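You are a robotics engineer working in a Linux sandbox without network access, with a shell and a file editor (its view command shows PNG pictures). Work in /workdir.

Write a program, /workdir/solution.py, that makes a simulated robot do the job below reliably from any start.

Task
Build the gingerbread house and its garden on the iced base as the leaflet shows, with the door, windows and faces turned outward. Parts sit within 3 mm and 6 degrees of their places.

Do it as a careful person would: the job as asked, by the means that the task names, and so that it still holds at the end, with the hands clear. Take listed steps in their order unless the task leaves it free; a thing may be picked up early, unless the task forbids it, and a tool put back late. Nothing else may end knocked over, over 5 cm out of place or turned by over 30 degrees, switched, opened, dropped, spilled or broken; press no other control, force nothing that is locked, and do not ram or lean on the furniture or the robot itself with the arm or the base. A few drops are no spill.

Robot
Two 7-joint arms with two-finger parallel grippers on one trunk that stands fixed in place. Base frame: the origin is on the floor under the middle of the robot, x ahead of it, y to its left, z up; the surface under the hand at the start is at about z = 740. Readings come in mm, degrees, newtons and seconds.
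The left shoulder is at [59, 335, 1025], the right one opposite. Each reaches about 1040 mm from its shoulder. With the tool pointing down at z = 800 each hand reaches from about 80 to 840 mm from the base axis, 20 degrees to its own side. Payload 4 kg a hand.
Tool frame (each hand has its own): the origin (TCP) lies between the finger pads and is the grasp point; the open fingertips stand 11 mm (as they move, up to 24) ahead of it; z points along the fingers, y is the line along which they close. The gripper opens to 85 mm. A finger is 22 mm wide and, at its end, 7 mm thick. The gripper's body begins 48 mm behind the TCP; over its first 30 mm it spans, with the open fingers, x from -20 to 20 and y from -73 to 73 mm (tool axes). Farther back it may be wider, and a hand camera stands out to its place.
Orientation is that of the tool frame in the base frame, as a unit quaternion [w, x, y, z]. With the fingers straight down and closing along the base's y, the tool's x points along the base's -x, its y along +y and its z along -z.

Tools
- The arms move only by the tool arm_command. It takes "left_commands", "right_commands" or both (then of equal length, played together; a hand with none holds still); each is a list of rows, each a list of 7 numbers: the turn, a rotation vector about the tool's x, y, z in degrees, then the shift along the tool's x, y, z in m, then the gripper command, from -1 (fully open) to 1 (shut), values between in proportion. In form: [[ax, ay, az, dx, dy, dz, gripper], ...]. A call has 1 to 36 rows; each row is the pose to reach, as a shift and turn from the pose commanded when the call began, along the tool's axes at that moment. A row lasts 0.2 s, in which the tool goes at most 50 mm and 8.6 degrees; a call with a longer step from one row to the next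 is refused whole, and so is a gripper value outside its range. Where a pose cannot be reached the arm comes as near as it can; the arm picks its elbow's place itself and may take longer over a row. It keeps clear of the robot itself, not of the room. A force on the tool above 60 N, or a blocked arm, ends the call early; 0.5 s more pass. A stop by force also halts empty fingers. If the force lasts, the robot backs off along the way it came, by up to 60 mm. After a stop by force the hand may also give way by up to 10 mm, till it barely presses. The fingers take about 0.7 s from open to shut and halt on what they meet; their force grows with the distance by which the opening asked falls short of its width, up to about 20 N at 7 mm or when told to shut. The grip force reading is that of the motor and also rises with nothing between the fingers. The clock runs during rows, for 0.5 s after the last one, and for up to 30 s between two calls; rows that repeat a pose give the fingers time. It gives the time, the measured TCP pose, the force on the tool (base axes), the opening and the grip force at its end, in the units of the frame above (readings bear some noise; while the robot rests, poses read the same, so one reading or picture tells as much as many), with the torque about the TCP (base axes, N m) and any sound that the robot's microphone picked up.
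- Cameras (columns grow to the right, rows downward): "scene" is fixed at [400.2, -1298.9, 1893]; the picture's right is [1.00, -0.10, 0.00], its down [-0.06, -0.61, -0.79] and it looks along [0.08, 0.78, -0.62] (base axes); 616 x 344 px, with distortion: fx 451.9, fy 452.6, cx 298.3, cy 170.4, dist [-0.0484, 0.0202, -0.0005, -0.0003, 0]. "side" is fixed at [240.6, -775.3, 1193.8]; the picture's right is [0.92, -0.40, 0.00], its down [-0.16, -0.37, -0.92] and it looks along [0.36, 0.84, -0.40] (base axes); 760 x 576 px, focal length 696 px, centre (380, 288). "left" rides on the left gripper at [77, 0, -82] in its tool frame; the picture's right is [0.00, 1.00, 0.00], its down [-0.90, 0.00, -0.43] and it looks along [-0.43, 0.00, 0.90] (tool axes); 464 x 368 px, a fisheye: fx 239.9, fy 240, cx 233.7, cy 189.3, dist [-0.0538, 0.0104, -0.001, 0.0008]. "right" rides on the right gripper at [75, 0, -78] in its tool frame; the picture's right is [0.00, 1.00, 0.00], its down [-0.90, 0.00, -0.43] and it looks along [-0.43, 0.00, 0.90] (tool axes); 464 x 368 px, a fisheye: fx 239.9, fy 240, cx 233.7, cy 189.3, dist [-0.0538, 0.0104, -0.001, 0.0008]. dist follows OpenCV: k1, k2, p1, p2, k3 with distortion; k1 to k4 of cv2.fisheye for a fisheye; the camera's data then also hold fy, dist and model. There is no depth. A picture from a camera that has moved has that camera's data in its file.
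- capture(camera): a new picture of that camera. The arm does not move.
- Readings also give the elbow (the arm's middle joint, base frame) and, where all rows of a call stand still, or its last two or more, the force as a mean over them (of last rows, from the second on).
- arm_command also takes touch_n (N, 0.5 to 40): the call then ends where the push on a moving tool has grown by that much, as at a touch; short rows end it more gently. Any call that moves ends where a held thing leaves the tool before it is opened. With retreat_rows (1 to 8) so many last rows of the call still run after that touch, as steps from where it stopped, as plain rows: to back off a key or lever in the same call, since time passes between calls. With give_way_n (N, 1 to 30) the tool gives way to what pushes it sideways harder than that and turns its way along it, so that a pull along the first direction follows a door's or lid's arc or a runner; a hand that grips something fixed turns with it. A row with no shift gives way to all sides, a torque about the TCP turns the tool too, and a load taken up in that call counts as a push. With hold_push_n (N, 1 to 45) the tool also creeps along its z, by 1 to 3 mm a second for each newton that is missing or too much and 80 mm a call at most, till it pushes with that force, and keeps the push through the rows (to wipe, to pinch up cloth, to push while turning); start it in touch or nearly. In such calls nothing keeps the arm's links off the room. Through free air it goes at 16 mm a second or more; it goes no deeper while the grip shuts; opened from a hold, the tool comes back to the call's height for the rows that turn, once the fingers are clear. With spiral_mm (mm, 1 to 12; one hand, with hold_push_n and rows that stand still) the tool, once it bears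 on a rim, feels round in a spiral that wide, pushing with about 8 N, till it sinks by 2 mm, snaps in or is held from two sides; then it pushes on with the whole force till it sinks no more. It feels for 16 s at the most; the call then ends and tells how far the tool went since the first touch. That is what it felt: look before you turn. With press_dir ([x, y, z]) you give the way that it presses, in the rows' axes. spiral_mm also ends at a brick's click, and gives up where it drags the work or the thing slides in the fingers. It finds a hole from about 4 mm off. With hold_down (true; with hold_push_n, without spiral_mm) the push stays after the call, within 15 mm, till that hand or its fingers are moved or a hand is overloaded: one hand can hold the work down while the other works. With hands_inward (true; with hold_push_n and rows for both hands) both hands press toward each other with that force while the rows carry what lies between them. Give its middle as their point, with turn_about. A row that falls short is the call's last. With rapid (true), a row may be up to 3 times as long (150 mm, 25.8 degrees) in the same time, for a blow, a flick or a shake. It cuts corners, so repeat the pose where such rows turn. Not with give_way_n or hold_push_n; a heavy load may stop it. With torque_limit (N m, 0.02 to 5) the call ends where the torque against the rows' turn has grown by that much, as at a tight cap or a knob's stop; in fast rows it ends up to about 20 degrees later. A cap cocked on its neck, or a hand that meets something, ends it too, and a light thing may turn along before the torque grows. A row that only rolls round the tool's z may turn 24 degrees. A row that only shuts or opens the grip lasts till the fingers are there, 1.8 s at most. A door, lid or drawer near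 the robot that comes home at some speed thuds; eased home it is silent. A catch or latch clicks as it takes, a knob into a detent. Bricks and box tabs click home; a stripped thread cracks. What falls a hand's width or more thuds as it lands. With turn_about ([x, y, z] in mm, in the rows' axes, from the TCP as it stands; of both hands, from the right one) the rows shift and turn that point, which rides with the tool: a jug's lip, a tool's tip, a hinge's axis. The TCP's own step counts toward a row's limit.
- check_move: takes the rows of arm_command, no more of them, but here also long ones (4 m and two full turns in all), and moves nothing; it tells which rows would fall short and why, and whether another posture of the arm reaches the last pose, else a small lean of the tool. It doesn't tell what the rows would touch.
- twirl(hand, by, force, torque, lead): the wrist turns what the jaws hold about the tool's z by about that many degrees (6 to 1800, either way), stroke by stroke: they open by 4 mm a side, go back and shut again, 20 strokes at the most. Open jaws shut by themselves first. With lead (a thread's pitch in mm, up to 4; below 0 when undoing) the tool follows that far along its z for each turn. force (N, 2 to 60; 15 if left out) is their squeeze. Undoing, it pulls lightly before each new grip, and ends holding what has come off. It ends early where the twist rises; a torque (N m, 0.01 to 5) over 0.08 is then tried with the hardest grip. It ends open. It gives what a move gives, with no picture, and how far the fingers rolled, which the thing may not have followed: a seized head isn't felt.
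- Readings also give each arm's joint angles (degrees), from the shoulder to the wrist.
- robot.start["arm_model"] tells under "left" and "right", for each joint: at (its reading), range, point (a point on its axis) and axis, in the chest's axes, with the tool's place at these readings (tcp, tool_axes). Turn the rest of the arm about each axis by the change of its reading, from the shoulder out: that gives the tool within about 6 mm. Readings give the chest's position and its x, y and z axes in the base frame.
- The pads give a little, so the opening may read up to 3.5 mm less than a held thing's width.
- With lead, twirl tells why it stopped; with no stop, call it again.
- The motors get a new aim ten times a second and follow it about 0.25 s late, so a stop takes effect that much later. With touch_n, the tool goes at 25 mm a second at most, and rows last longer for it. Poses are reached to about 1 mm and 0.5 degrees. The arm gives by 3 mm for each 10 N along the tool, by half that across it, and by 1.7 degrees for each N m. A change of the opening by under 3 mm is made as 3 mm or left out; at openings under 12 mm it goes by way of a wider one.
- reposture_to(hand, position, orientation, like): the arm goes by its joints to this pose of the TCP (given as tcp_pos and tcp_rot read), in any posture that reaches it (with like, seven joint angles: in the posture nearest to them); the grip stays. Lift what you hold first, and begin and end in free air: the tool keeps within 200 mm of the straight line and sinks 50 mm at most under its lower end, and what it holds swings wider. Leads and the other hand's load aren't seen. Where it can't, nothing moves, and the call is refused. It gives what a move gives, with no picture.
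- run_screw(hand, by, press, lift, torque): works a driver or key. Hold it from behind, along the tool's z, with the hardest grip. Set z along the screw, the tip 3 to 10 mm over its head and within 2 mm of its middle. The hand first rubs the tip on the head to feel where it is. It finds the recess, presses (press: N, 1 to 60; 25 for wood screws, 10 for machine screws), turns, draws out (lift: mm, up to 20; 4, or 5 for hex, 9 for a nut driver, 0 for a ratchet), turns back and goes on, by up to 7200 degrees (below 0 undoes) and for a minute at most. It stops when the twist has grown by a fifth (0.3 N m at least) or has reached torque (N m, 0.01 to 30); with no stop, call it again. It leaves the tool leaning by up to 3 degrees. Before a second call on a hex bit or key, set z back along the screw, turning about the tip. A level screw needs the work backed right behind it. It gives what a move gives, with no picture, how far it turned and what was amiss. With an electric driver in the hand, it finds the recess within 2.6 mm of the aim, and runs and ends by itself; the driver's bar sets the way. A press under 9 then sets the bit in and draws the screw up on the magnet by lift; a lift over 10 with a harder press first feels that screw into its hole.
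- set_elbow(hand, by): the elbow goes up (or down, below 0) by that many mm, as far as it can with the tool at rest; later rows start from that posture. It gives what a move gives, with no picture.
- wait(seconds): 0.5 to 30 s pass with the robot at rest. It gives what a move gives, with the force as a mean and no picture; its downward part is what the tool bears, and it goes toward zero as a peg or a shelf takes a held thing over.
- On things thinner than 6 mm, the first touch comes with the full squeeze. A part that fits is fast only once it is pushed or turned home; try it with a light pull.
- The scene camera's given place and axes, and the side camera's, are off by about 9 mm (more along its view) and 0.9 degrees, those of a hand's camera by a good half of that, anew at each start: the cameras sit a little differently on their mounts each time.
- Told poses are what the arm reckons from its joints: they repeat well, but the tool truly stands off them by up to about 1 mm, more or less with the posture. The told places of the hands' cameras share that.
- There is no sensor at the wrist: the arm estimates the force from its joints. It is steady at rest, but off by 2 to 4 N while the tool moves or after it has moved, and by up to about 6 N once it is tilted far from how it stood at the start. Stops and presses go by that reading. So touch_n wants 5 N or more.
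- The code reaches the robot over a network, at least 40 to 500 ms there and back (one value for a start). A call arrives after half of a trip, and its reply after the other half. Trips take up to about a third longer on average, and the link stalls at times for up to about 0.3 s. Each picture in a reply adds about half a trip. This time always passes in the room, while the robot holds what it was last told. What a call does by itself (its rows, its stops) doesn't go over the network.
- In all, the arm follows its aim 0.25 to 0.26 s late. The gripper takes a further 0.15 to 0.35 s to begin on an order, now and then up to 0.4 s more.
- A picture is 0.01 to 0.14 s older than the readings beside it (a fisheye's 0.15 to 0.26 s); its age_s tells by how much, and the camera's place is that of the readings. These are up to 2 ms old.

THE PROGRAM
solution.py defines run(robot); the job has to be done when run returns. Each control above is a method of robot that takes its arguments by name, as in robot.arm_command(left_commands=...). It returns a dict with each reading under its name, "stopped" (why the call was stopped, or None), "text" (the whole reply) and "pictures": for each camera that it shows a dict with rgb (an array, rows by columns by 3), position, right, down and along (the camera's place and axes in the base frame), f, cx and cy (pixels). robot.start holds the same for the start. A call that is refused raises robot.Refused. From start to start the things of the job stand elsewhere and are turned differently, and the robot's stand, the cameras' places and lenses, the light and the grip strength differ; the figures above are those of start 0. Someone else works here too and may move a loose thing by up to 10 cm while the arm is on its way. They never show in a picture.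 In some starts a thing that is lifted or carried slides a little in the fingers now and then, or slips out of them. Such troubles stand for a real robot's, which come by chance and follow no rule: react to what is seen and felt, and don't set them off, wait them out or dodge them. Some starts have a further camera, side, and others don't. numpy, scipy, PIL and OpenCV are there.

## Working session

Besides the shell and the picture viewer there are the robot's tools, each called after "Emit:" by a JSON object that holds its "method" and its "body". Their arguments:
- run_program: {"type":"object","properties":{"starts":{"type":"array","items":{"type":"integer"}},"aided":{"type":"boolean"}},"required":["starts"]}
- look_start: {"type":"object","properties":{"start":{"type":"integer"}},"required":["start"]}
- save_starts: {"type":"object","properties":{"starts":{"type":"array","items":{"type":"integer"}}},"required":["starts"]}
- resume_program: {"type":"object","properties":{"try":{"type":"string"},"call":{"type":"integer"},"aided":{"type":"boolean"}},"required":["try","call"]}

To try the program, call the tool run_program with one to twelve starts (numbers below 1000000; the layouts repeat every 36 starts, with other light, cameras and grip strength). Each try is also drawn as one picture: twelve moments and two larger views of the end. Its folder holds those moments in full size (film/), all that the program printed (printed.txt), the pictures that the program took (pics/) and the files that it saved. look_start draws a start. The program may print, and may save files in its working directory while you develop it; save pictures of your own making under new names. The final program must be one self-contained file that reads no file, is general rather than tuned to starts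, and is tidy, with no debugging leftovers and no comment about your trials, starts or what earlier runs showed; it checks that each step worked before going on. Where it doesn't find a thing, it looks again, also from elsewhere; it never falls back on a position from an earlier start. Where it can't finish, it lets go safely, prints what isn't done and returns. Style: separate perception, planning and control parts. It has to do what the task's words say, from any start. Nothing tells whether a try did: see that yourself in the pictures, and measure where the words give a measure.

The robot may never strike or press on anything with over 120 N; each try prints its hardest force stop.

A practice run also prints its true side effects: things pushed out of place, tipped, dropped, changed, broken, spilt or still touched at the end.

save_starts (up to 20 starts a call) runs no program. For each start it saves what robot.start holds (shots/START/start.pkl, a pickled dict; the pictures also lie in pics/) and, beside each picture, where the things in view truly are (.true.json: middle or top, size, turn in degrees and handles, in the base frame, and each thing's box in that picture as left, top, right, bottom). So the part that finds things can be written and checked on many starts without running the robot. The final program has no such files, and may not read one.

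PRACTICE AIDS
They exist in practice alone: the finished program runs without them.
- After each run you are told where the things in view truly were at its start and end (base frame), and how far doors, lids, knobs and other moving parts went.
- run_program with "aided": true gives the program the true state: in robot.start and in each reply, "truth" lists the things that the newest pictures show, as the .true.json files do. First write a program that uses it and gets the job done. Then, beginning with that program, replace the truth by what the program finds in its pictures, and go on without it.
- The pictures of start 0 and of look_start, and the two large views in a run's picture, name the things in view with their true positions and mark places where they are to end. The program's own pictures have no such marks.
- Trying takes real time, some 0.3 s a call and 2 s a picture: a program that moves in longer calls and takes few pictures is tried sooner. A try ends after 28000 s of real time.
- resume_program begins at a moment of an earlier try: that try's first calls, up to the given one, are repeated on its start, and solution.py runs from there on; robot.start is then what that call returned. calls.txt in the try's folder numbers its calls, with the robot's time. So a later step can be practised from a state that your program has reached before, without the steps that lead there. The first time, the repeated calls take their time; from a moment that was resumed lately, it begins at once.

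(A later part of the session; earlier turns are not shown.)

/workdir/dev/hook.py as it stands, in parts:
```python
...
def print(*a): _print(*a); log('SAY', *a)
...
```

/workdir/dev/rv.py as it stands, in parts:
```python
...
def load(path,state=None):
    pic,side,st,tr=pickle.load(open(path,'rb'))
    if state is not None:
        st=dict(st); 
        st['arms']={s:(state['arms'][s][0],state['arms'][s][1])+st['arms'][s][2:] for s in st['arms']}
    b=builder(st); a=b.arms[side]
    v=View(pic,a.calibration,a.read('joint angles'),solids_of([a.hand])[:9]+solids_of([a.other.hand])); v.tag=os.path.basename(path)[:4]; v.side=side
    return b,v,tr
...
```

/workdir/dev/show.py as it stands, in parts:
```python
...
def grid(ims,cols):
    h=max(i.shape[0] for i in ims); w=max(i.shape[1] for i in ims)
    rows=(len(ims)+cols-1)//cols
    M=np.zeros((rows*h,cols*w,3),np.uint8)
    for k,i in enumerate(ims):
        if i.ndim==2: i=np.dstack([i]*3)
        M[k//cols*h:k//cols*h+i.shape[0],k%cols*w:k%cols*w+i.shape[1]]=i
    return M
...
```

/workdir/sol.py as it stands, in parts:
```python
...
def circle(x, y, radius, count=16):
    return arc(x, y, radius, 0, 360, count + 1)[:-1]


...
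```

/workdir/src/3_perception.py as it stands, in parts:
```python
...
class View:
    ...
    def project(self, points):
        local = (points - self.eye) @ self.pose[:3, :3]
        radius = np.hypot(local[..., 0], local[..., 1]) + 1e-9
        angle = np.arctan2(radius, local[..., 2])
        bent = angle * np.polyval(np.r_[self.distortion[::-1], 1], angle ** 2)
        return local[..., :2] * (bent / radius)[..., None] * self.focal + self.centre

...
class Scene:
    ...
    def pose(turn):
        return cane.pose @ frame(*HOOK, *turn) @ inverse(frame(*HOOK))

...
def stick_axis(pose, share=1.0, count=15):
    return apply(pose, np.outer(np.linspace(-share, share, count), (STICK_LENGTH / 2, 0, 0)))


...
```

```bash
cd /workdir && sed -n 291,550p src/3_perception.py
```

```text
            found, offsets, rows = map(np.concatenate, zip(*(v.match(f.moved(change), radius) for v, f in seen)))
            if k == len(radii):
                return Fit(change, total, int((found & (np.abs(offsets) < 1.2)).sum()), len(found))
            total += solve_robustly(rows[found] @ twist_map(about), offsets[found], sigma, total, max(0.6, radius / 5))
            change = about @ from_step(total) @ inverse(about) @ start


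def calibrate(views, scene, level):
    """Finds the errors of the arms and their cameras, and the base's pose, from pictures of its slots."""
    base = scene["base"]
    owners = list(dict.fromkeys(view.calibration for view in views))
    sigma = np.concatenate([[20.0, 20.0, 0.02, 0.01, 0.01, 5.0] if level else [20.0] * 3 + [5.0] * 3]
                           + [Calibration.SIGMA] * len(owners))
    origin = frame(*base.pose[:2, 3], TABLE_Z + BASE_SIZE[2], rz=heading(base.pose)) if level else base.pose
    total = np.zeros(6)
    # Each picture is matched on its own first, so that large errors cannot mislead the common fit.
    guides = [scene.fit([view], base, (8, 8, 8, 1, 1, 2), (12, 6, 3)).change @ base.pose for view in views]
    for radius in (3, 3, 2, 2):
        base.put(origin @ from_step(total), None)
        all_rows, all_offsets, counts = [], [], []
        for view, guide in zip(views, guides or [base.pose] * len(views)):
            seen = view.visible(SLOTS.features.moved(guide), list(scene)[1:])
            found, offsets, rows = view.match(seen, radius) if len(seen) else (np.zeros(0, bool), np.zeros(0), np.zeros((0, 6)))
            rows, offsets = rows[found], offsets[found]
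            offsets = offsets + rows @ to_step(guide @ inverse(base.pose))
            points, axes = view.joints
            column = 6 + 13 * owners.index(view.calibration)
            full = np.zeros((len(rows), len(sigma)))
            full[:, :6] = rows @ twist_map(origin)
            full[:, column:column + 6] = -rows @ twist_map(view.pose)
            full[:, column + 6:column + 13] = -rows @ np.c_[np.radians(np.cross(points, axes)), axes].T
            all_rows.append(full), all_offsets.append(offsets), counts.append(len(seen))
        so_far = np.concatenate([total] + [owner.values for owner in owners])
        step = solve_robustly(np.vstack(all_rows), np.concatenate(all_offsets), sigma, so_far, 5.0 if guides else 0.6)
        total, guides = total + step[:6], None
        for k, owner in enumerate(owners):
            owner.values = owner.values + step[6 + 13 * k:19 + 13 * k]
        for view in views:
            view.update()
    base.put(origin @ from_step(total), None)
    return [float((np.abs(offsets) < 0.8).sum()) / max(count, 20) for offsets, count in zip(all_offsets, counts)]


def find_rectangles(view, size, wanted, unwanted, angles):
    """Poses of the likeliest level rectangles of a colour."""
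    spacing = 4.0
    grid = plan_grid(WORK_AREA, spacing, TABLE_Z + size[2])
    labels = view.labels_at(grid)
    evidence = (labels & wanted > 0).astype(np.float32) - (labels & unwanted > 0)
    half = int(math.hypot(*size[:2]) / 2 / spacing) + 6
    x, y = np.mgrid[-half:half + 1, -half:half + 1] * spacing
    scores = []
    for angle in angles:
        c, s = direction(angle)[:2]
        beyond = np.maximum(np.abs(c * x + s * y) - size[0] / 2, np.abs(c * y - s * x) - size[1] / 2)
        inside, ring = beyond < 0, (beyond >= 0) & (beyond < 18)
        kernel = (inside / inside.sum() - 0.6 * ring / ring.sum()).astype(np.float32)
        scores.append(cv2.filter2D(evidence, -1, kernel, borderType=cv2.BORDER_CONSTANT))
    best, turn, poses = np.max(scores, axis=0), np.argmax(scores, axis=0), []
    while len(poses) < 8 and best.max() > 0.45:
        cell = np.unravel_index(best.argmax(), best.shape)
        poses.append(frame(*grid[cell], rz=angles[turn[cell]]))
        best[norm(grid - grid[cell], axis=2) < max(min(size[:2]) * 0.9, 80)] = 0
    return poses


def supports(scene, model):
    """The boards on which a thing may have come to lie."""
    return [thing for thing in scene if model is ROOF and thing.model in (BASE, RACK)]


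def resting_poses(scene, model, pose):
    """How a thing may lie there: level on the table, on a board or across its edge."""
    flat, planes = on_table(model, pose), {(0.0, 0.0, 0.0)}
    underside, ground = plan_grid(model.bounds.T[:2] + (0, 1), 4.0, 1.0).reshape(-1, 3), 0.0
    for board in supports(scene, model):
        over = np.abs(apply(inverse(board.pose) @ flat, underside)) < board.model.bounds[1]
        ground = np.maximum(ground, over[:, :2].all(1) * (board.pose[2, 3] - TABLE_Z))
    for x, y in circle(0, 0, 8, 4) * int(np.any(ground)):
        planes.add(tuple(linprog((x, y, 1), -underside, -ground, bounds=(None, None)).x.round(3)))
    return [flat @ frame(z=z, rx=math.degrees(b), ry=-math.degrees(a)) for a, b, z in planes]


def best_fit(fits):
    return max(fits, key=lambda fit: fit.hits / (fit.count + 100), default=Fit())


def locate(scene, views, thing):
    """Searches the pictures for a thing on the table, and moves it there. Tells whether it was found."""
    *footprint, turns = FOOTPRINTS[thing.model]
    others = scene.cloud(without=scene.family(thing) + supports(scene, thing.model))
    sigma = {BASE: (15, 15, 6, 3, 3, 5), LEAFLET: (15, 15, 0.1, 0.1, 0.1, 3)}.get(thing.model, (15, 15, 4, 0.7, 0.7, 5))
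    fits = []
    for view in views:
        for pose, turn in itertools.product(find_rectangles(view, *footprint), turns):
            if (norm(others - pose[:3, 3], axis=1) > 30).all():
                for start in resting_poses(scene, thing.model, pose @ frame(rz=turn)):
                    in_line = shifted(start, view.at_height(view.project(pose[:3, 3]), max(start[2, 3], pose[2, 3])) - pose[:3, 3])
                    in_line[2] = start[2]
                    fits.append(scene.fit([view], thing, sigma, (10, 5, 3, 2), start=in_line @ inverse(thing.pose)))
    best = best_fit(fits)
    if best.hits >= 40 and best.score > 0.5:
        thing.correct(best.change)
        return True
    return False


def confirm(scene, views, thing):
    """Refits a thing that lies on the table. Tells whether it is about where it was thought to be."""
    members = [member for member in scene.family(thing) if member.model not in (CANE, STICK)]
    fit = best_fit(scene.fit(views, thing, FLAT, (10, 5, 3, 2), None, start @ inverse(thing.pose), members)
                   for start in resting_poses(scene, thing.model, thing.pose))
    if fit.score > 0.5:
        thing.correct(fit.change)
    return fit.score > 0.5


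def register(scene, view):
    """Lines a picture up with the base's slots, or follows a base that has slid a little. False if it is not there."""
    base = scene["base"]
    tight, loose = (scene.fit([view], base, sigma, radii, members=[Thing("slots", SLOTS, np.eye(4), base)])
                    for sigma, radii in ((STEADY, (2, 2)), (FLAT, (12, 6, 3, 2))))
    if loose.score > 0.5 and loose.hits > 1.3 * tight.hits + 15:
        base.correct(loose.change)
        return True
    view.update(inverse(tight.change))
    return tight.count < 40 or tight.score > 0.3


def measure(scene, view, part, sigma, about=None, starts=(np.eye(4),), least=0.4):
    """Refits a part, from the best of some motions to try first. Tells whether it was seen."""
    if part.model is STICK:
        part.put(align_stick(view, part.pose), part.parent)
    fit = best_fit(scene.fit([view], part, sigma, (12, 6, 3, 2), about, start) for start in starts)
    if fit.score > least:
        part.correct(fit.change)
    return fit.score > least


def measure_in_hand(scene, view, part, tool):
    """Refits a held part, also one that has swung about the line along which the fingers close."""
    pads = tool @ frame(z=12)
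    if part.model in ROD_IN_HAND:
        measure(scene, view, part, ROD_IN_HAND[part.model], pads, least=0.25)
    elif not measure(scene, view, part, IN_HAND, pads):
        measure(scene, view, part, IN_HAND, pads, [pads @ frame(ry=swing) @ inverse(pads) for swing in range(-24, 25, 8)])


def measure_rise(scene, view, part):
    """Refits a held part that may have been pushed up between the fingers. Tells whether it was seen."""
    return measure(scene, view, part, UPWARD, None, [frame(*part.pose[:3, 2] * rise) for rise in (0, 6, 12)], 0.25)


def measure_edge_on(scene, view, part, tool, slides):
    """Finds how a cookie has slid in its plane between the fingers, from where its brown ends in the picture."""
    fan = view.eye + np.array([(-math.sin(angle), 0, math.cos(angle)) for angle in np.arange(-0.3, 1.3, 0.002)]) @ tool[:3, :3].T * 140
    flat = apply(inverse(part.pose), fan) * (1, 0, 1)
    rays = apply(part.pose, np.r_[flat - (0, 1, 0), flat + (0, 1, 0)]) - view.eye
    labels, own = view.labels_at(view.eye + rays[None])[0], BROWN | GREEN
    behind, colours = first_hits(solids_of(thing for thing in scene if thing is not part), view.eye, rays)
    evidence = ((labels & own > 0) & (colours & own == 0)) * 1.0 - (labels & PALE > 0)
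    evidence = np.maximum(evidence, np.roll(evidence, -2))      # a blurred edge looks pale a little too early

    def worth(slide):
        covered = first_hits(solids_of([part]), view.eye - part.pose[:3, :3] @ slide, rays)[0] < behind
        return evidence[covered].sum() - np.abs(slide) @ (2.0, 0, 1.5)

    part.put(part.pose @ frame(*max(slides, key=worth)), part.parent)


def measure_stem(scene, view, cane):
    """Finds how a held cane has turned about its hook, from its pink and from how it covers the dark holes in the base."""
    base = scene["base"].pose
    pixels = view.project(apply(cane.pose, (0, 0, -TAB_DEPTH))).round() + np.mgrid[-22:23, -22:23].reshape(2, -1).T
    ground = apply(inverse(base), view.at_height(pixels, base[2, 3]))
    over_hole = np.min([norm(ground - (x, CANE_Y, 0), axis=1) for x in CANE_X], axis=0) < 4.8
    red, green, _ = view.sample(view.rgb, pixels[None])[0].T
    dark, rays = view.sample(view.labels, pixels[None])[0] & (BROWN | DARK | TAN) > 0, view.rays(pixels)
    pink = (red - green) / (red + green + 1)
    evidence = np.where(over_hole, 1 - 2.0 * dark, np.clip(8 * ~dark * (pink - np.median(pink[~dark])) - 0.15, -0.15, 0.3))

    def pose(turn):
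        return cane.pose @ frame(*HOOK, *turn) @ inverse(frame(*HOOK))

    def worth(turn):
        return evidence[np.isfinite(CANE.solids[0].entry(pose(turn), view.eye, rays))].sum() - 0.5 * norm(turn)

    best = np.zeros(2)
    for step in (1.5, 0.3):
        best = max(best + step * np.mgrid[-5:6, -5:6].reshape(2, -1).T, key=worth)
    cane.put(pose(best), cane.parent)


def red_streaks(scene, view):
    """For each straight red streak that no known thing explains: its length and the pixels at its two ends."""
    red = cv2.morphologyEx(np.uint8(view.labels == RED), cv2.MORPH_CLOSE, np.ones((3, 3)))
    count, blobs = cv2.connectedComponents(red)
    things = [thing for thing in scene if thing.model not in (BASE, STICK)]
    for k in range(1, count):
        pixels = np.argwhere(blobs == k)[:, ::-1].astype(float)
        pixels = pixels[view.shows(pixels) & (view.rays(pixels)[:, 2] < -0.4)]
        if len(pixels) >= 20 and np.isfinite(view.first_hits(things, view.rays(pixels))[0]).mean() < 0.4:
            points = view.at_height(pixels, TABLE_Z + 10)
            middle = points.mean(0)
            axes = np.linalg.svd(points - middle, full_matrices=False)[2]
            along, across = axes[:2] @ (points - middle).T
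            if across.std() < min(8.0, np.ptp(along) / 5) and in_work_area(middle):
                yield np.ptp(along), view.project(middle + np.outer([along.min(), along.max()], axes[0]))


def resting_heights(base, ends):
    """The heights of a stick's ends as it lies on the table, on the base or against its edge."""
    shares = np.linspace(0, 1, 51)
    points = apply(inverse(base.pose), ends[0] + np.outer(shares, ends[1] - ends[0]))
    over = shares[(np.abs(points[:, :2]) < np.array(BASE_SIZE[:2]) / 2 - 3).all(1)]
    if len(over) < 3 or over.min() <= 0.5 <= over.max():
        rise = np.full(2, len(over) >= 3)
    else:
        rise = np.array([0, 1 / over.min()] if over.min() > 0.5 else [1 / (1 - over.max()), 0])
    return TABLE_Z + STICK_RADIUS + BASE_SIZE[2] * rise


def align_stick(view, pose):
    """The stick's pose, moved along itself to where its red ends sharply; its other end may fade to white."""
    shifts, half, eye = np.arange(-30, 30, 0.25), STICK_LENGTH / 2, apply(inverse(pose), view.eye)
    drop = np.zeros(len(shifts))
    for end, step, across in itertools.product((-1, 1), (-3, -2, -1, 1, 2, 3), range(-6, 7, 2)):
        outline = half + STICK_RADIUS * abs(eye[0] - end * half) / norm(eye[1:])
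        line = np.outer(shifts + end * (outline + step), (1, 0, 0)) + (0, across, 0)
        red, green, blue = view.sample(view.rgb, view.project(apply(pose, line))[None], cv2.INTER_LINEAR)[0].T
        drop -= np.sign(step) * np.maximum(red - green - 2 * np.abs(green - blue), 0)
    return pose @ frame(shifts[drop.argmax()])


def stick_axis(pose, share=1.0, count=15):
    return apply(pose, np.outer(np.linspace(-share, share, count), (STICK_LENGTH / 2, 0, 0)))


def lies_on_stick(base):
    return slant(base.pose) > 0.8


def find_stick(scene, views):
    """The pose of the stick from the nearest picture that shows all of it lying, or None."""
    found, things = [], [thing for thing in scene if thing.model not in (BASE, STICK)]
    for view in views:
        for length, pixels in red_streaks(scene, view):
            if 0.62 < length / STICK_LENGTH < 1.25:
                ends = view.at_height(pixels, TABLE_Z + 13)
                for _ in range(3):
                    ends = view.at_height(view.project(ends), resting_heights(scene["base"], ends))
                    pose = align_stick(view, along_line(ends.mean(0), ends[1] - ends[0]))
                    ends = stick_axis(pose, count=2)
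                whole, middle = stick_axis(pose, 1.06), stick_axis(pose, 0.85)
                hits = np.r_[view.first_hits([], whole - view.eye)[0], view.first_hits(things, middle - view.eye)[0]]
                if view.shows(view.project(whole)).all() and (hits > 1).all():
                    found.append((norm(view.eye - pose[:3, 3]), pose))
    return min(found, key=lambda entry: entry[0], default=(0, None))[1]
```

```bash
cd /workdir && for s in 117 129; do echo == $s; tac runs/059_start$s/log.txt | sed -n '/DONE peppermint/,/PICK pepp/p' | tac | grep -v -E "text:" | sed -e 's/ j \[.*\] tw/ tw/' -e 's/  */ /g' -e 's/\[ /[/g' | cut -c1-170; done; cat dev/vw.py; cat dev/rv.py; ls runs/059_start117 | head -30
```

```text
== 117
PICK peppermint stick right call 238 cost 6.1 lean 0 hold [-12.07 -0. 22.75 -18.82 -0. 179.01] cpu 163
 move 240 right [741.18 -48.05 822.75] err [-0.46 0.06 0.5 0.05 0.07 0.09] F [-0.1, 2.3, -0.9] w 23.9 0.0 tw -68 t 633.7 
 look v241 right t 633.7
 stick (array([740.34, -39.36, 745. ]), -91.5, 0.0)
 move 242 right [740.01 -51.43 807.75] err [-0.64 -0.25 0.36 0.09 0.15 0.01] F [-0.1, 0.9, 0.6] w 23.9 0.1 tw -68 t 635.6 
 move 243 right [740.01 -51.43 767.75] err [0.11 -0.23 0.31 0.09 0.15 0.01] F [-0.5, 1.0, 1.1] w 23.9 0.0 tw -69 t 639.0 
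 grip 244 right 7.2 9.1 21.1
 move 245 right [739.81 -51.25 782.47] err [-0.11 -0.04 -0.02 0.06 0.11 0.01] F [-0.7, 1.7, -0.3] w 9.1 20.6 tw -69 t 659.7 
 move 246 right [496.72 -5.52 928.85] err [-0.12 -0.64 0.57 -0.13 -0.1 -0.12] F [0.2, 1.3, -2.2] w 9.1 21.1 tw -27 t 663.1 
PUT peppermint stick call 246
 move 247 right [496.72 -5.52 928.85] err [-0.12 -0.46 0.87 -0.14 -0.09 -0.03] F [0.2, 1.3, -2.0] w 9.1 20.7 tw -27 t 664.2 
 look v248 right t 664.2
 fit base 1 [-0.03 -0.18 0. -0. 0. -0.01] 87/107
 measured True peppermint stick true nt stick [3.67 0.81 0.77] dyaw 0.7 tilt 8
 move 249 right [496.9 -4.65 921.91] err [0.26 0.66 0.09 0.19 -0.31 0.01] F [-0.2, 0.7, -1.0] w 9.1 20.4 tw -28 t 666.1 
 move 250 right [497.02 -4.56 908.96] err [0.2 0.14 0.13 0.2 -0.31 0.02] F [-0.9, 0.9, -0.2] w 9.1 20.7 tw -28 t 668.3 
 grip 251 right 17 17.1 0.0
 move 252 right [497.54 -4.23 958.97] err [0.06 -0.57 -0.59 -0.07 0.09 -0.01] F [0.2, 1.4, -1.4] w 17.1 0.1 tw -28 t 672.0 
 move 253 right [474.71 -38.96 982.5 ] err [0.12 -0.14 0.34 -0.05 -0.28 0.14] F [-0.3, 2.1, -3.1] w 85.1 0.1 tw -44 t 675.6 
 look v254 right t 675.6
 fit base 1 [-0. -0.12 0. -0. -0. -0.01] 53/66
 measured True peppermint stick true nt stick [-1.05 -0.15 -1.27] dyaw -0.5 tilt 4
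 move 255 right [526.35 -38.96 982.5 ] err [-0.2 0.13 -0.25 -0.2 0.24 0.12] F [-0.7, 0.8, -0.9] w 85.1 0.1 tw -45 t 678.1 
 look v256 right t 678.1
 fit base 1 [0. -0.11 0. -0. -0. -0. ] 62/84
 measured True peppermint stick true nt stick [3.7 0.3 -1.07] dyaw -1.0 tilt 4
 DONE peppermint stick est err [0.43 -0.81 -0.29 0. 0.19 0.64] true nt stick [4.13 -0.47 -1.37] dyaw -0.3 tilt 4
== 129
PICK peppermint stick left call 199 cost 4.8 lean 0 hold [50. 0. 21. 0. -0. 0.] cpu 105
 move 200 right [380. -620. 1090.] err [1.07 1.48 0.4 0.02 -0.22 0.09] F [0.3, 1.6, -1.5] w 85.2 0.0 tw 90 t 494.6 
 move 202 left [744.98 147.54 821. ] err [-0.25 -1.17 -0.8 -0.09 0.49 -0.18] F [0.6, -0.9, 0.5] w 24.4 0.1 tw 73 t 501.8 
 look v203 left t 501.8
 stick (array([743.55, 95.9 , 745. ]), 87.5, 0.0)
 move 204 left [745.7 145.86 806. ] err [0.33 -0.21 -0.4 -0.26 0. -0.01] F [0.5, -0.5, 0.6] w 24.4 0.0 tw 73 t 503.8 
 move 205 left [745.7 145.86 766. ] err [-0.21 -0.37 -0.39 0.22 -0.17 0.07] F [-0.2, -1.1, 1.7] w 24.4 0.1 tw 72 t 507.2 
 grip 206 left 7.2 9.6 4.8
 move 207 left [746.02 146.15 781.39] err [-0.34 -0.51 -0.51 0.15 -0.12 0.05] F [0.0, -0.4, -1.2] w 9.6 5.2 tw 72 t 534.4 
 move 208 left [460.36 80.16 927.76] err [0.41 0.15 -0.19 0.05 -0.14 0.07] F [0.4, 0.3, 0.1] w 9.6 4.8 tw 36 t 539.0 
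PUT peppermint stick call 208
 move 209 left [460.36 80.16 927.76] err [0.13 -0.08 -0.19 0.05 -0.14 0.07] F [0.5, 0.6, 0.1] w 9.6 4.9 tw 36 t 540.2 
 look v210 left t 540.2
 fit base 1 [-0.02 0.08 -0. 0. 0. 0.01] 54/64
 measured True peppermint stick true nt stick [-7.52 -0.4 1.51] dyaw 0.2 tilt 4
 move 211 left [462.12 73.76 927.82] err [-0.35 -0.26 -0.34 -0.09 -0.07 0.16] F [-0.4, 0.5, 0.3] w 9.6 5.2 tw 37 t 542.2 
 look v212 left t 542.2
 fit base 1 [-0.01 0.07 -0. 0. 0. 0. ] 72/80
 measured True peppermint stick true nt stick [-5.11 -0.41 2.06] dyaw 0.3 tilt 4
 move 213 left [461.73 76.14 920.86] err [-0.25 0.44 0.3 0.11 0.09 0. ] F [-0.6, -2.3, 1.4] w 9.6 4.2 tw 37 t 544.2 
 move 214 left [461.69 76.17 907.79] err [-0.22 -0.11 -0.26 0.07 0.06 0. ] F [-0.9, -0.8, 2.1] w 9.6 4.7 tw 37 t 546.3 
 grip 215 left 17 17.2 0.1
 move 216 left [461.97 76.37 957.74] err [-0.44 0.02 -0.25 0.01 -0.01 -0. ] F [-0.5, -1.9, -1.1] w 17.2 0.0 tw 38 t 549.9 
 move 217 left [439.65 74.84 982.5 ] err [-0.19 -0.18 0.28 0.17 0.06 0.02] F [0.3, -2.0, 0.2] w 85.2 0.1 tw 45 t 553.8 
 look v218 left t 553.8
 fit base 1 [0.02 0. -0. 0. -0. 0. ] 71/80
 measured True peppermint stick true nt stick [-3.01 -0.56 -1.18] dyaw -0.1 tilt 5
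 DONE peppermint stick est err [-1.88 -0.34 -0.2 -0. 0.13 0.28] true nt stick [-4.89 -0.91 -1.37] dyaw 0.2 tilt 5
"""vw.py run tag[:thing,...] ... : draw the model features on logged views (as believed; name+ = refitted)"""
from dev.rv import *
import sys
run=glob.glob('runs/%s*'%sys.argv[1])[0]; ims=[]
for a in sys.argv[2:]:
    tag,_,names=a.partition(':')
    b,v,tr=load('%s/v%03d.pkl'%(run,int(tag)))
    im=up(v.rgb.astype(np.uint8),2)
    for n in [x for x in names.split(',') if x]:
        refit=n.endswith('+'); n=n.rstrip('+')
        if n=='held':
            arm=[a for a in b.arms.values() if a.load][0]; t=arm.load; f=b.scene.fit([v],t,IN_HAND,(10,6,3,2),about=arm.pose@frame(z=12))
        else:
            t=b.scene[n.replace('_',' ')]; f=b.scene.fit([v],t,FLAT if t.parent is None else IN_SLOT,(10,5,3,2))
        if refit: t.correct(f.change)
        print(tag,t.name,f.step,f.hits,f.count)
        draw(v,b.scene,b.scene.family(t),im=im)
    cv2.putText(im,tag,(5,25),0,0.8,(255,255,0),2); ims.append(im)
if os.path.exists('v/a.png'): os.remove('v/a.png')
sv('a',grid(ims,2))
"""replay helpers: load views pickled by the hook"""
from dev.tp import *
import glob, os
class _R:
    def __init__(s,start): s.start=start
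def builder(st):
    b=Builder(_R(st['readings']))
    for n,(l,p) in st['things'].items():
        if n in b.scene.things:
            b.scene[n].local=l; b.scene[n].parent=b.arms.get(p) or b.scene.things.get(p)
    for s,(v,c,aim,asked,load) in st['arms'].items():
        a=b.arms[s]; a.calibration.values=v; a.calibration.table_colour=c; a.aim=aim; a.asked=asked; a.load=b.scene.things.get(load)
    b.filled=dict(st['filled'])
    return b
def load(path,state=None):
    pic,side,st,tr=pickle.load(open(path,'rb'))
    if state is not None:
        st=dict(st); 
        st['arms']={s:(state['arms'][s][0],state['arms'][s][1])+st['arms'][s][2:] for s in st['arms']}
    b=builder(st); a=b.arms[side]
    v=View(pic,a.calibration,a.read('joint angles'),solids_of([a.hand])[:9]+solids_of([a.other.hand])); v.tag=os.path.basename(path)[:4]; v.side=side
    return b,v,tr
def endviews(run):
    st=pickle.load(open(run+'/end.pkl','rb')); b=builder(st); vs=[]
    for p in sorted(glob.glob(run+'/v*.pkl')):
        pic,side,s,tr=pickle.load(open(p,'rb')); a=b.arms[side]; a.readings.update(s['readings'])
        v=View(pic,a.calibration,a.read('joint angles'),solids_of([a.hand])[:9]+solids_of([a.other.hand])); v.tag=os.path.basename(p)[:4]; v.side=side; vs.append(v)
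    return b,vs
calls.txt
end.pkl
film
film.png
log.txt
pics
printed.txt
s029.pkl
s044.pkl
s081.pkl
s099.pkl
s117.pkl
s133.pkl
s155.pkl
s172.pkl
s188.pkl
s204.pkl
s220.pkl
s238.pkl
s256.pkl
s272.pkl
s289.pkl
s307.pkl
s323.pkl
s331.pkl
solution.py
v003.pkl
v004.pkl
v007.pkl
v010.pkl
```

```bash
cd /workdir && cat src/2_kit.py
```

```text
# =====================================================================================
# The kit and the gripper
# =====================================================================================

TABLE_Z = 740.0
BASE_SIZE, RACK_SIZE, ROOF_SIZE = (300.0, 220.0, 16.0), (200.0, 190.0, 18.0), (104.0, 160.0, 7.0)
LEAFLET_FOOT = (380.0, 50.0, 0.0)
STICK_LENGTH, STICK_RADIUS = 150.0, 5.0
TAB_DEPTH = 12.0
APEX, PITCH = 121.6, 40.0
HOOK = (10.0, 0.0, 50.0)    # the centre of a cane's bend
STANDING = frame(rx=90)     # a standing cookie: x across, z up, its iced face toward -y


def tab(half):
    return [(half - 1.5, -TAB_DEPTH), (half, 1.5 - TAB_DEPTH), (half, 0)]


def on_slope(down, out):
    c, s = direction(PITCH)[:2]
    return down * c + out * s, APEX - down * s + out * c


def cookie(half_outline, icing=Features(), colour=BROWN):
    plate = Prism(mirrored(half_outline), -3.5, 3.5, colour, STANDING)
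    return Model([plate], plate.features(3.0, ANY & ~colour & ~RED) + icing.moved(STANDING))


def piping(lines, height):
    return sum((marks(line, height, LINE, PALE, BROWN) for line in lines), Features())


def slab(size, colour):
    """A board with rounded corners and its origin in the middle of its top."""
    x, y, radius = size[0] / 2 - 5, size[1] / 2 - 5, 5
    return Prism(mirrored(arc(x, -y, radius, -90, 0, 3) + arc(x, y, radius, 0, 90, 3)), -size[2], 0, colour)


def rod(start, end, radius, colour):
    axis = unit(np.subtract(end, start))
    side = unit(np.cross([0.3, 1.0, 0.1], axis))
    place = make_pose(np.c_[side, np.cross(axis, side), axis], start)
    return Prism(circle(0, 0, radius, 12), 0, norm(np.subtract(end, start)), colour, place)


def make_base():
    """The base, and a model of its slots alone."""
    slots = [(HOUSE_X, y, 63.4) for y in GABLE_Y] + [(x, y, 31.2) for x, y in GARDEN_SLOTS.values()]
    outlines = [rectangle(x, y, length, 10.3) for x, y, length in slots]
    outlines += [circle(x, CANE_Y, 5.55, 12) for x in CANE_X]
    cake, icing = slab(BASE_SIZE, BROWN), Prism(rectangle(0, 0, BASE_SIZE[0] - 20, BASE_SIZE[1] - 20), -1, 0.05, WHITE)
    mouths = [Prism(rectangle(x, y, length + 3, 13), 0, 0.1, BROWN) for x, y, length in slots]
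    rim, edges = cake.features(7.0, PALE), sum((marks(o, 0, EDGE, BROWN, PALE, True, 3.5) for o in outlines), Features())
    return Model([cake, icing] + mouths, edges + rim[rim.vectors[:, 0, 2] < -1]), Model([icing], edges)


def make_leaflet():
    """It leans back toward +y. The origin is the middle of the strip of table under its foot."""
    width, depth = LEAFLET_FOOT[:2]
    sheet = Prism(rectangle(0, 150, width, 300), -0.2, 0, WHITE, frame(y=-depth / 2, rx=58.5))
    foot = marks([(-width / 2, 110), (-width / 2, 0), (width / 2, 0), (width / 2, 110)], 0, EDGE, PALE, GREY, spacing=5.0)
    return Model([sheet], foot.moved(sheet.place))


def make_rack():
    board = slab(RACK_SIZE, TAN)
    return Model([board], board.features(7.0, PALE))


def make_roof():
    """Origin under the knob; x runs from the ridge to the eave and y along the ridge."""
    plate = Prism(rectangle(0, 0, *ROOF_SIZE[:2]), 0, 7, BROWN)
    knob = Prism(circle(0, 0, 9.6), 7, 24, RED)
    rows = {-46: range(-7, 8, 2), -26: (-2, 0, 2), -6: (-7, -5, -3, 3, 5, 7), 16.5: range(-6, 7, 2), 38: range(-7, 8, 2)}
    scallops = [arc(x, 9.5 * k, 9.5, -60, 60, 4) for x, places in rows.items() for k in places]
    holes = [marks(rectangle(-21, y, 20.2, 9.2), 7, EDGE, PALE, BROWN, True) for y in (-50, 50)]
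    features = plate.features(6.0, PALE | TAN) + knob.features(6.0, BROWN, False) + piping(scallops, 7.6)
    return Model([plate, knob], sum(holes, features))


def make_cane():
    """Origin where the stem enters its hole; the hook points along x. Only the hook's stripes are always alike."""
    rounded_tip = (0, 2 - TAB_DEPTH)
    path = [(x, 0, z) for x, z in [rounded_tip, (0, HOOK[2])] + arc(HOOK[0], HOOK[2], 10.7, 160, -20, 10)]
    colours = [RED | PALE] + [RED, RED, PALE, PALE] * 3
    rods, features = [rod(a, b, 3.9, colour) for a, b, colour in zip(path, path[1:], colours)], Features()
    for piece in rods[1:]:
        features += piece.features(1.5, ~RED if piece.colour == RED else BROWN | TAN, False)
    for k, angle in enumerate(range(140, 0, -40)):
        joint = frame(*HOOK, ry=-angle) @ frame(10.7)
        features += Features([(3.9 * d, np.cross(UP, d), UP * (-1) ** (k + 1), d, d) for d in map(direction, range(0, 360, 15))],
                             [(EDGE, RED, PALE | DARK)] * 24).moved(joint)
    return Model(rods, features)


def make_stick():
    """Origin in its middle; it lies along x."""
    body = rod((-STICK_LENGTH / 2, 0, 0), (STICK_LENGTH / 2, 0, 0), STICK_RADIUS, RED | PALE)
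    return Model([body], body.features(4.0, BROWN))


# Where the parts go, in the frame of the base, whose garden lies toward -y
HOUSE_X, GABLE_Y = -30.0, (-15.0, 85.0)
CANE_X, CANE_Y = (-58.0, -14.0), -80.0
GARDEN_SLOTS = {"gingerbread man": (40.0, -72.0), "snowman": (105.0, -35.0), "forked tree": (105.0, 50.0),
                "left fence": (-108.0, -92.0), "right fence": (108.0, -92.0)}

GABLE_OUTLINE = (tab(30) + [(66, 0), (66, 66.2), (55.7, 74.8), (54.35, 72), (54.35, 36), (45.65, 36), (45.65, 72),
                            (44.2, 76), (44.2, 84.5)]
                 + [on_slope(*p) for p in ((40, 0), (40, 9), (38, 12), (24, 12), (22, 9), (22, 0), (0, 0))])
TREE_SIDE = [(33, 0), (33, 13), (17.5, 35), (26, 35), (13.5, 57), (20.5, 57)]
WINDOW_BARS = [line for s in (-1, 1) for k in (-1, 0, 1)
               for line in ([(21 * s + 12 * k, 22), (21 * s + 12 * k, 46)], [(11 * s, 34 + 14 * k), (31 * s, 34 + 14 * k)])]
FENCE_BARS = [[(x, 4), (x, 26)] for x in (-25.5, -8.5, 8.5, 25.5)] + [[(-29, z), (29, z)] for z in (9.5, 19.5)]

BASE, SLOTS = make_base()
LEAFLET = make_leaflet()
RACK = make_rack()
ROOF = make_roof()
CANE = make_cane()
STICK = make_stick()
DOOR_GABLE = cookie(GABLE_OUTLINE, marks([(15, 7)] + arc(0, 35.5, 15, 0, 180, 9) + [(-15, 7)], 4, EDGE, RED, ANY & ~RED))
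WINDOW_GABLE = cookie(GABLE_OUTLINE)
WALL = cookie([(43.7, 0), (45.65, 3), (45.65, 38), (54.35, 38), (54.35, 3), (56.3, 0), (68, 0), (68, 74)],
              piping(WINDOW_BARS, 4))
FENCE = cookie(tab(14) + [(34, 0), (34, 25.5), (25.5, 35), (17, 25.5), (8.5, 35), (0, 25.5)], piping(FENCE_BARS, 4))
MAN = cookie(tab(14) + [(17.3, 6), (16, 11), (10.7, 19.5), (10.7, 34)] + arc(19, 40, 6, -90, 90, 5)
             + arc(0, 57, 12, -66, 90, 7))
SNOWMAN = cookie(tab(14) + arc(0, 17, 20, -45, 66, 7) + arc(0, 46, 13, -45, 90, 6),
                 marks(arc(0, 17, 18.3, -45, 225, 16), 3.8, EDGE, PALE, BROWN | TAN))
FORKED_TREE = cookie(tab(14) + TREE_SIDE + [(10.5, 76), (5.8, 76), (4.35, 73), (4.35, 40)], colour=BROWN | GREEN)
POINTED_TREE = cookie([(0, 42), (4.35, 42), (4.35, 3), (5.8, 0)] + TREE_SIDE + [(0, 96)], colour=BROWN | GREEN)

# What stands in each rack: name, model and pose in the rack's frame, whose front lies toward -y
RACK_CONTENTS = {
    "wall rack": [("window gable", WINDOW_GABLE, frame(-12.5, 72)), ("door gable", DOOR_GABLE, frame(-12.5, 24)),
                  ("rear wall", WALL, frame(-12.5, -24, -TAB_DEPTH)), ("front wall", WALL, frame(-12.5, -72, -TAB_DEPTH))],
    "garden rack": [("forked tree", FORKED_TREE, frame(-52, 65)), ("pointed tree", POINTED_TREE, frame(52, 65, -TAB_DEPTH)),
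                    ("gingerbread man", MAN, frame(-70, 0)), ("snowman", SNOWMAN, frame(4, 0)),
                    ("first fence", FENCE, frame(-52, -65)), ("second fence", FENCE, frame(52, -65)),
                    ("front cane", CANE, frame(72.6, -20, ry=5.5)), ("rear cane", CANE, frame(72.6, 20, ry=5.5))]}


def on_table(model, pose):
    """The pose in which a thing rests level on the table there."""
    return frame(*pose[:2, 3], TABLE_Z - model.bounds[0, 2], rz=heading(pose))


CAMERA = np.array([76.0, 0.0, -80.0])       # in the tool frame


def fingertip(opening):
    """How far the fingertips stand ahead of the TCP."""
    return math.sqrt(57.0 ** 2 - (opening / 2 - 5) ** 2) - 32.6


def finger_boxes(opening):
    """Boxes (lowest and highest corner, in the tool frame) around the fingers and their links."""
    h, t = opening / 2, fingertip(opening)
    finger = [(11, h, h + 7.5, t - 38, t), (11, h, h + 14, t - 43, t - 6), (14, h, min(h + 33, 74), t - 54, t - 42),
              (17, min(h, 15), min(h + 46, 74), t - 70, t - 54)]
    boxes = [((-x, a, z0), (x, b, z1)) for x, y0, y1, z0, z1 in finger for a, b in ((y0, y1), (-y1, -y0))]
    span = 66 + opening / 10
    return np.array(boxes + [((-20, -span, -88), (20, span, -46))])


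def hand_boxes(opening):
    """The fingers, the gripper's body, the cameras and the wrist."""
    rest = [((-57, -45, -190), (39, 45, -78)), ((39, -18, -125), (101, 18, -79)),
            ((39, -48, -190), (86, 48, -120)), ((-48, -48, -360), (48, 48, -190))]
    return np.r_[finger_boxes(opening), rest]


@functools.cache
def hand_model(opening):
    return Model([Prism(rectangle(*(a + b)[:2] / 2, *(b - a)[:2]), a[2], b[2], DARK) for a, b in hand_boxes(opening)], Features())
```

```bash
cd /workdir && cat > dev/t80.py <<'E'
"""stick crops with believed (cyan) and true (yellow) axis ends: t80 run:tag ..."""
from dev.rv import *
import sys
ims=[]
for a in sys.argv[1:]:
    r,tag=a.split(':')
    b,v,tr=load('%s/v%03d.pkl'%(glob.glob('runs/%s*'%r)[0],int(tag)))
    S=3
    im=up(v.rgb.astype(np.uint8),S)
    st=b.stick
    def mark(p,c):
        q=(v.project(p)+0.5)*S
        cv2.circle(im,tuple(int(x) for x in q),3,c,-1)
    for p in stick_axis(st.pose,1,2): mark(p,(0,255,255))
    T=[t for t in tr if 'stick' in t['name']]
    if T:
        t=T[0]; print(t)
        for s in (-1,1): mark(np.array(t['centre'])+s*75*st.pose[:3,0],(255,255,0))
    c=(v.project(st.pose[:3,3])*S).astype(int)
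    x0=int(np.clip(c[0]-400,0,464*S-800)); y0=int(np.clip(c[1]-400,0,368*S-800))
    im=np.ascontiguousarray(im[y0:y0+800,x0:x0+800]); cv2.putText(im,a,(5,25),0,0.8,(255,255,0),2); ims.append(im)
sv('a',grid(ims,2))
E
python -m dev.t80 059_start117:241 059_start117:248 059_start129:203 059_start129:210
```

```text
{'name': 'peppermint stick', 'centre': [740.0, -39.0, 745.0], 'size': [10.0, 150.0, 10.0], 'yaw': -180.0, 'tilt': 9, 'foot_top_z': [739.0, 751.0]}
{'name': 'peppermint stick', 'centre': [501.0, 7.0, 906.0], 'size': [10.0, 150.0, 10.0], 'yaw': 162.0, 'tilt': 8, 'foot_top_z': [900.0, 912.0]}
{'name': 'peppermint stick', 'centre': [744.0, 95.0, 745.0], 'size': [10.0, 150.0, 10.0], 'yaw': 179.0, 'tilt': 0, 'foot_top_z': [740.0, 750.0]}
{'name': 'peppermint stick', 'centre': [465.0, 29.0, 907.0], 'size': [10.0, 150.0, 10.0], 'yaw': -174.0, 'tilt': 4, 'foot_top_z': [902.0, 913.0]}
```

View /workdir/v/a.png

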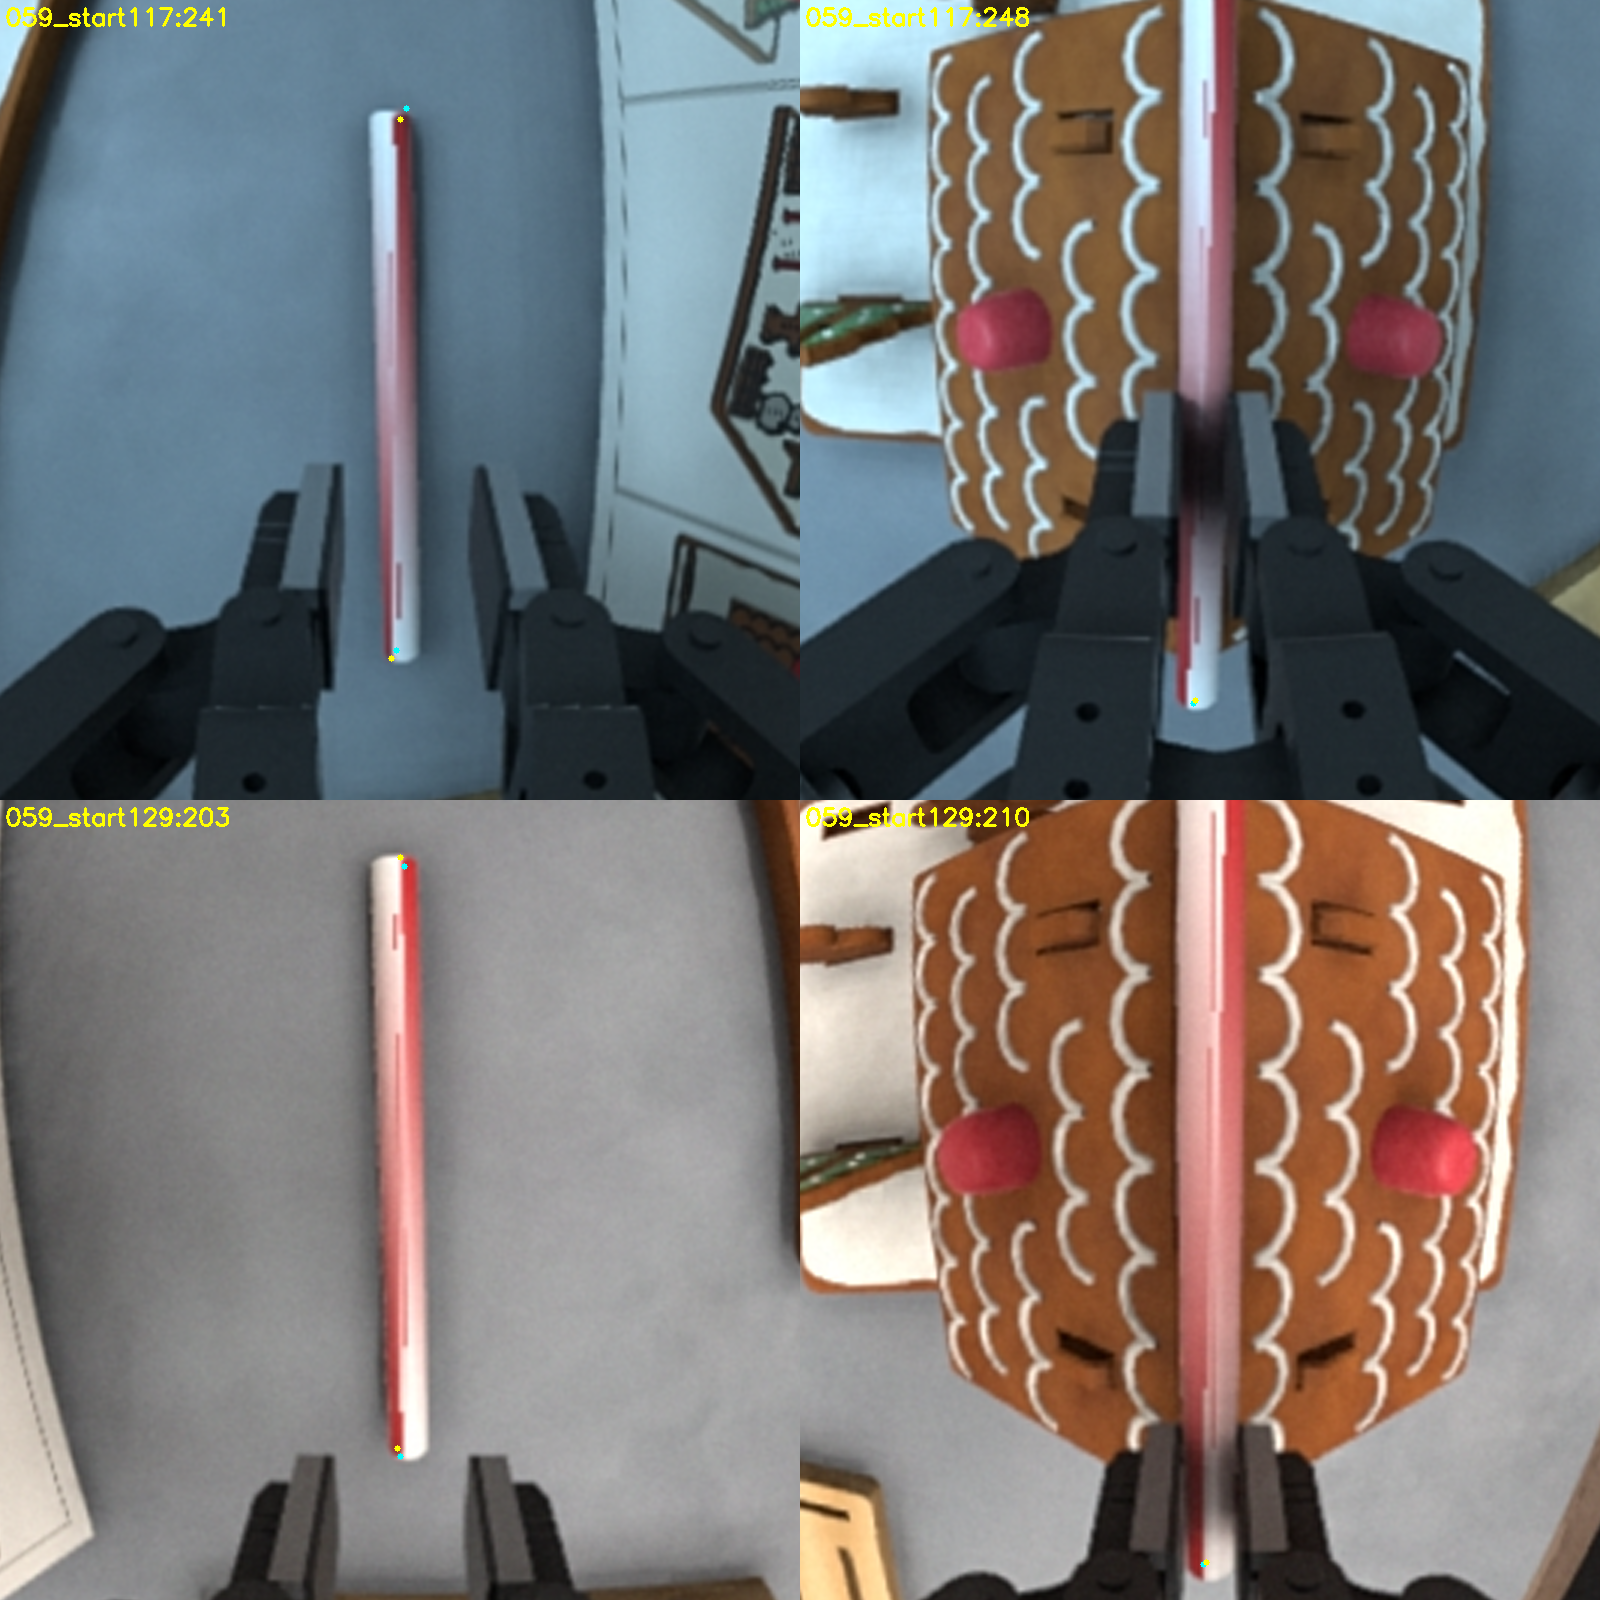

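```bash
cd /workdir && grep -A0 -E "look v" runs/059_start127/log.txt | sed -n '1,1p' >/dev/null; for s in 109 121 122 123 124 127 128; do echo $s $(tac runs/059_start$s/log.txt | sed -n '/DONE peppermint/,/PICK pepp/p' | tac | grep -E "look|measured|PICK" | sed -E 's/ +/ /g; s/ t [0-9.]+//; s/measured True peppermint stick true nt stick//; s/dyaw.*//; s/PICK peppermint stick//; s/cost.*hold//; s/cpu.*//' | tr '\n' ' '); done; python -m dev.t80 059_start117:254 059_start117:256 059_start129:218 059_start129:212
```

```text
109 left call 222 [-16.92 -0. 23.36 -37.42 -0. 176.07] look v225 left look v232 left [ 1.77 -0.31 0.02] look v238 left [ 2.73 -0.44 -1.11]
121 left call 244 [-0. 0. 21. 0. -0. 0.] look v247 left look v254 left [-2.14 -1.6 -0.12] look v260 left [-1.44 0.05 -1.15]
122 left call 219 [-0. 0. 21. 0. -0. 0.] look v223 left look v230 left [ 0.15 -0.79 0.27] look v236 left [ 1.73 -1.15 -1.15]
123 left call 201 [-25. -0. 21. 0. -0. 180.] look v204 left look v211 left [ 0.02 -0.6 0.93] look v217 left [ 1.96 0.19 -1.19]
124 left call 206 [-0. 0. 21. 0. -0. 0.] look v209 left look v216 left [ 0.2 -0.78 -0.13] look v222 left [-1.5 -0.27 -1.21]
127 right call 206 [-0. 0. 21. 0. -0. 0.] look v208 right look v215 right [-2.25 -0.37 0.91] look v221 right [-0.82 0.82 -1.24]
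128 right call 341 [-0. 0. 21. 0. -0. 0.] look v344 right look v351 right [-0.14 0.16 0.71] look v357 right [ 0.91 0.91 -1.12]
{'name': 'peppermint stick', 'centre': [503.0, 8.0, 884.0], 'size': [10.0, 150.0, 10.0], 'yaw': 161.0, 'tilt': 4, 'foot_top_z': [878.0, 889.0]}
{'name': 'peppermint stick', 'centre': [503.0, 8.0, 884.0], 'size': [10.0, 150.0, 10.0], 'yaw': 161.0, 'tilt': 4, 'foot_top_z': [878.0, 889.0]}
{'name': 'peppermint stick', 'centre': [467.0, 25.0, 884.0], 'size': [10.0, 150.0, 10.0], 'yaw': -174.0, 'tilt': 5, 'foot_top_z': [878.0, 889.0]}
{'name': 'peppermint stick', 'centre': [467.0, 23.0, 908.0], 'size': [10.0, 150.0, 10.0], 'yaw': -174.0, 'tilt': 4, 'foot_top_z': [902.0, 915.0]}
```

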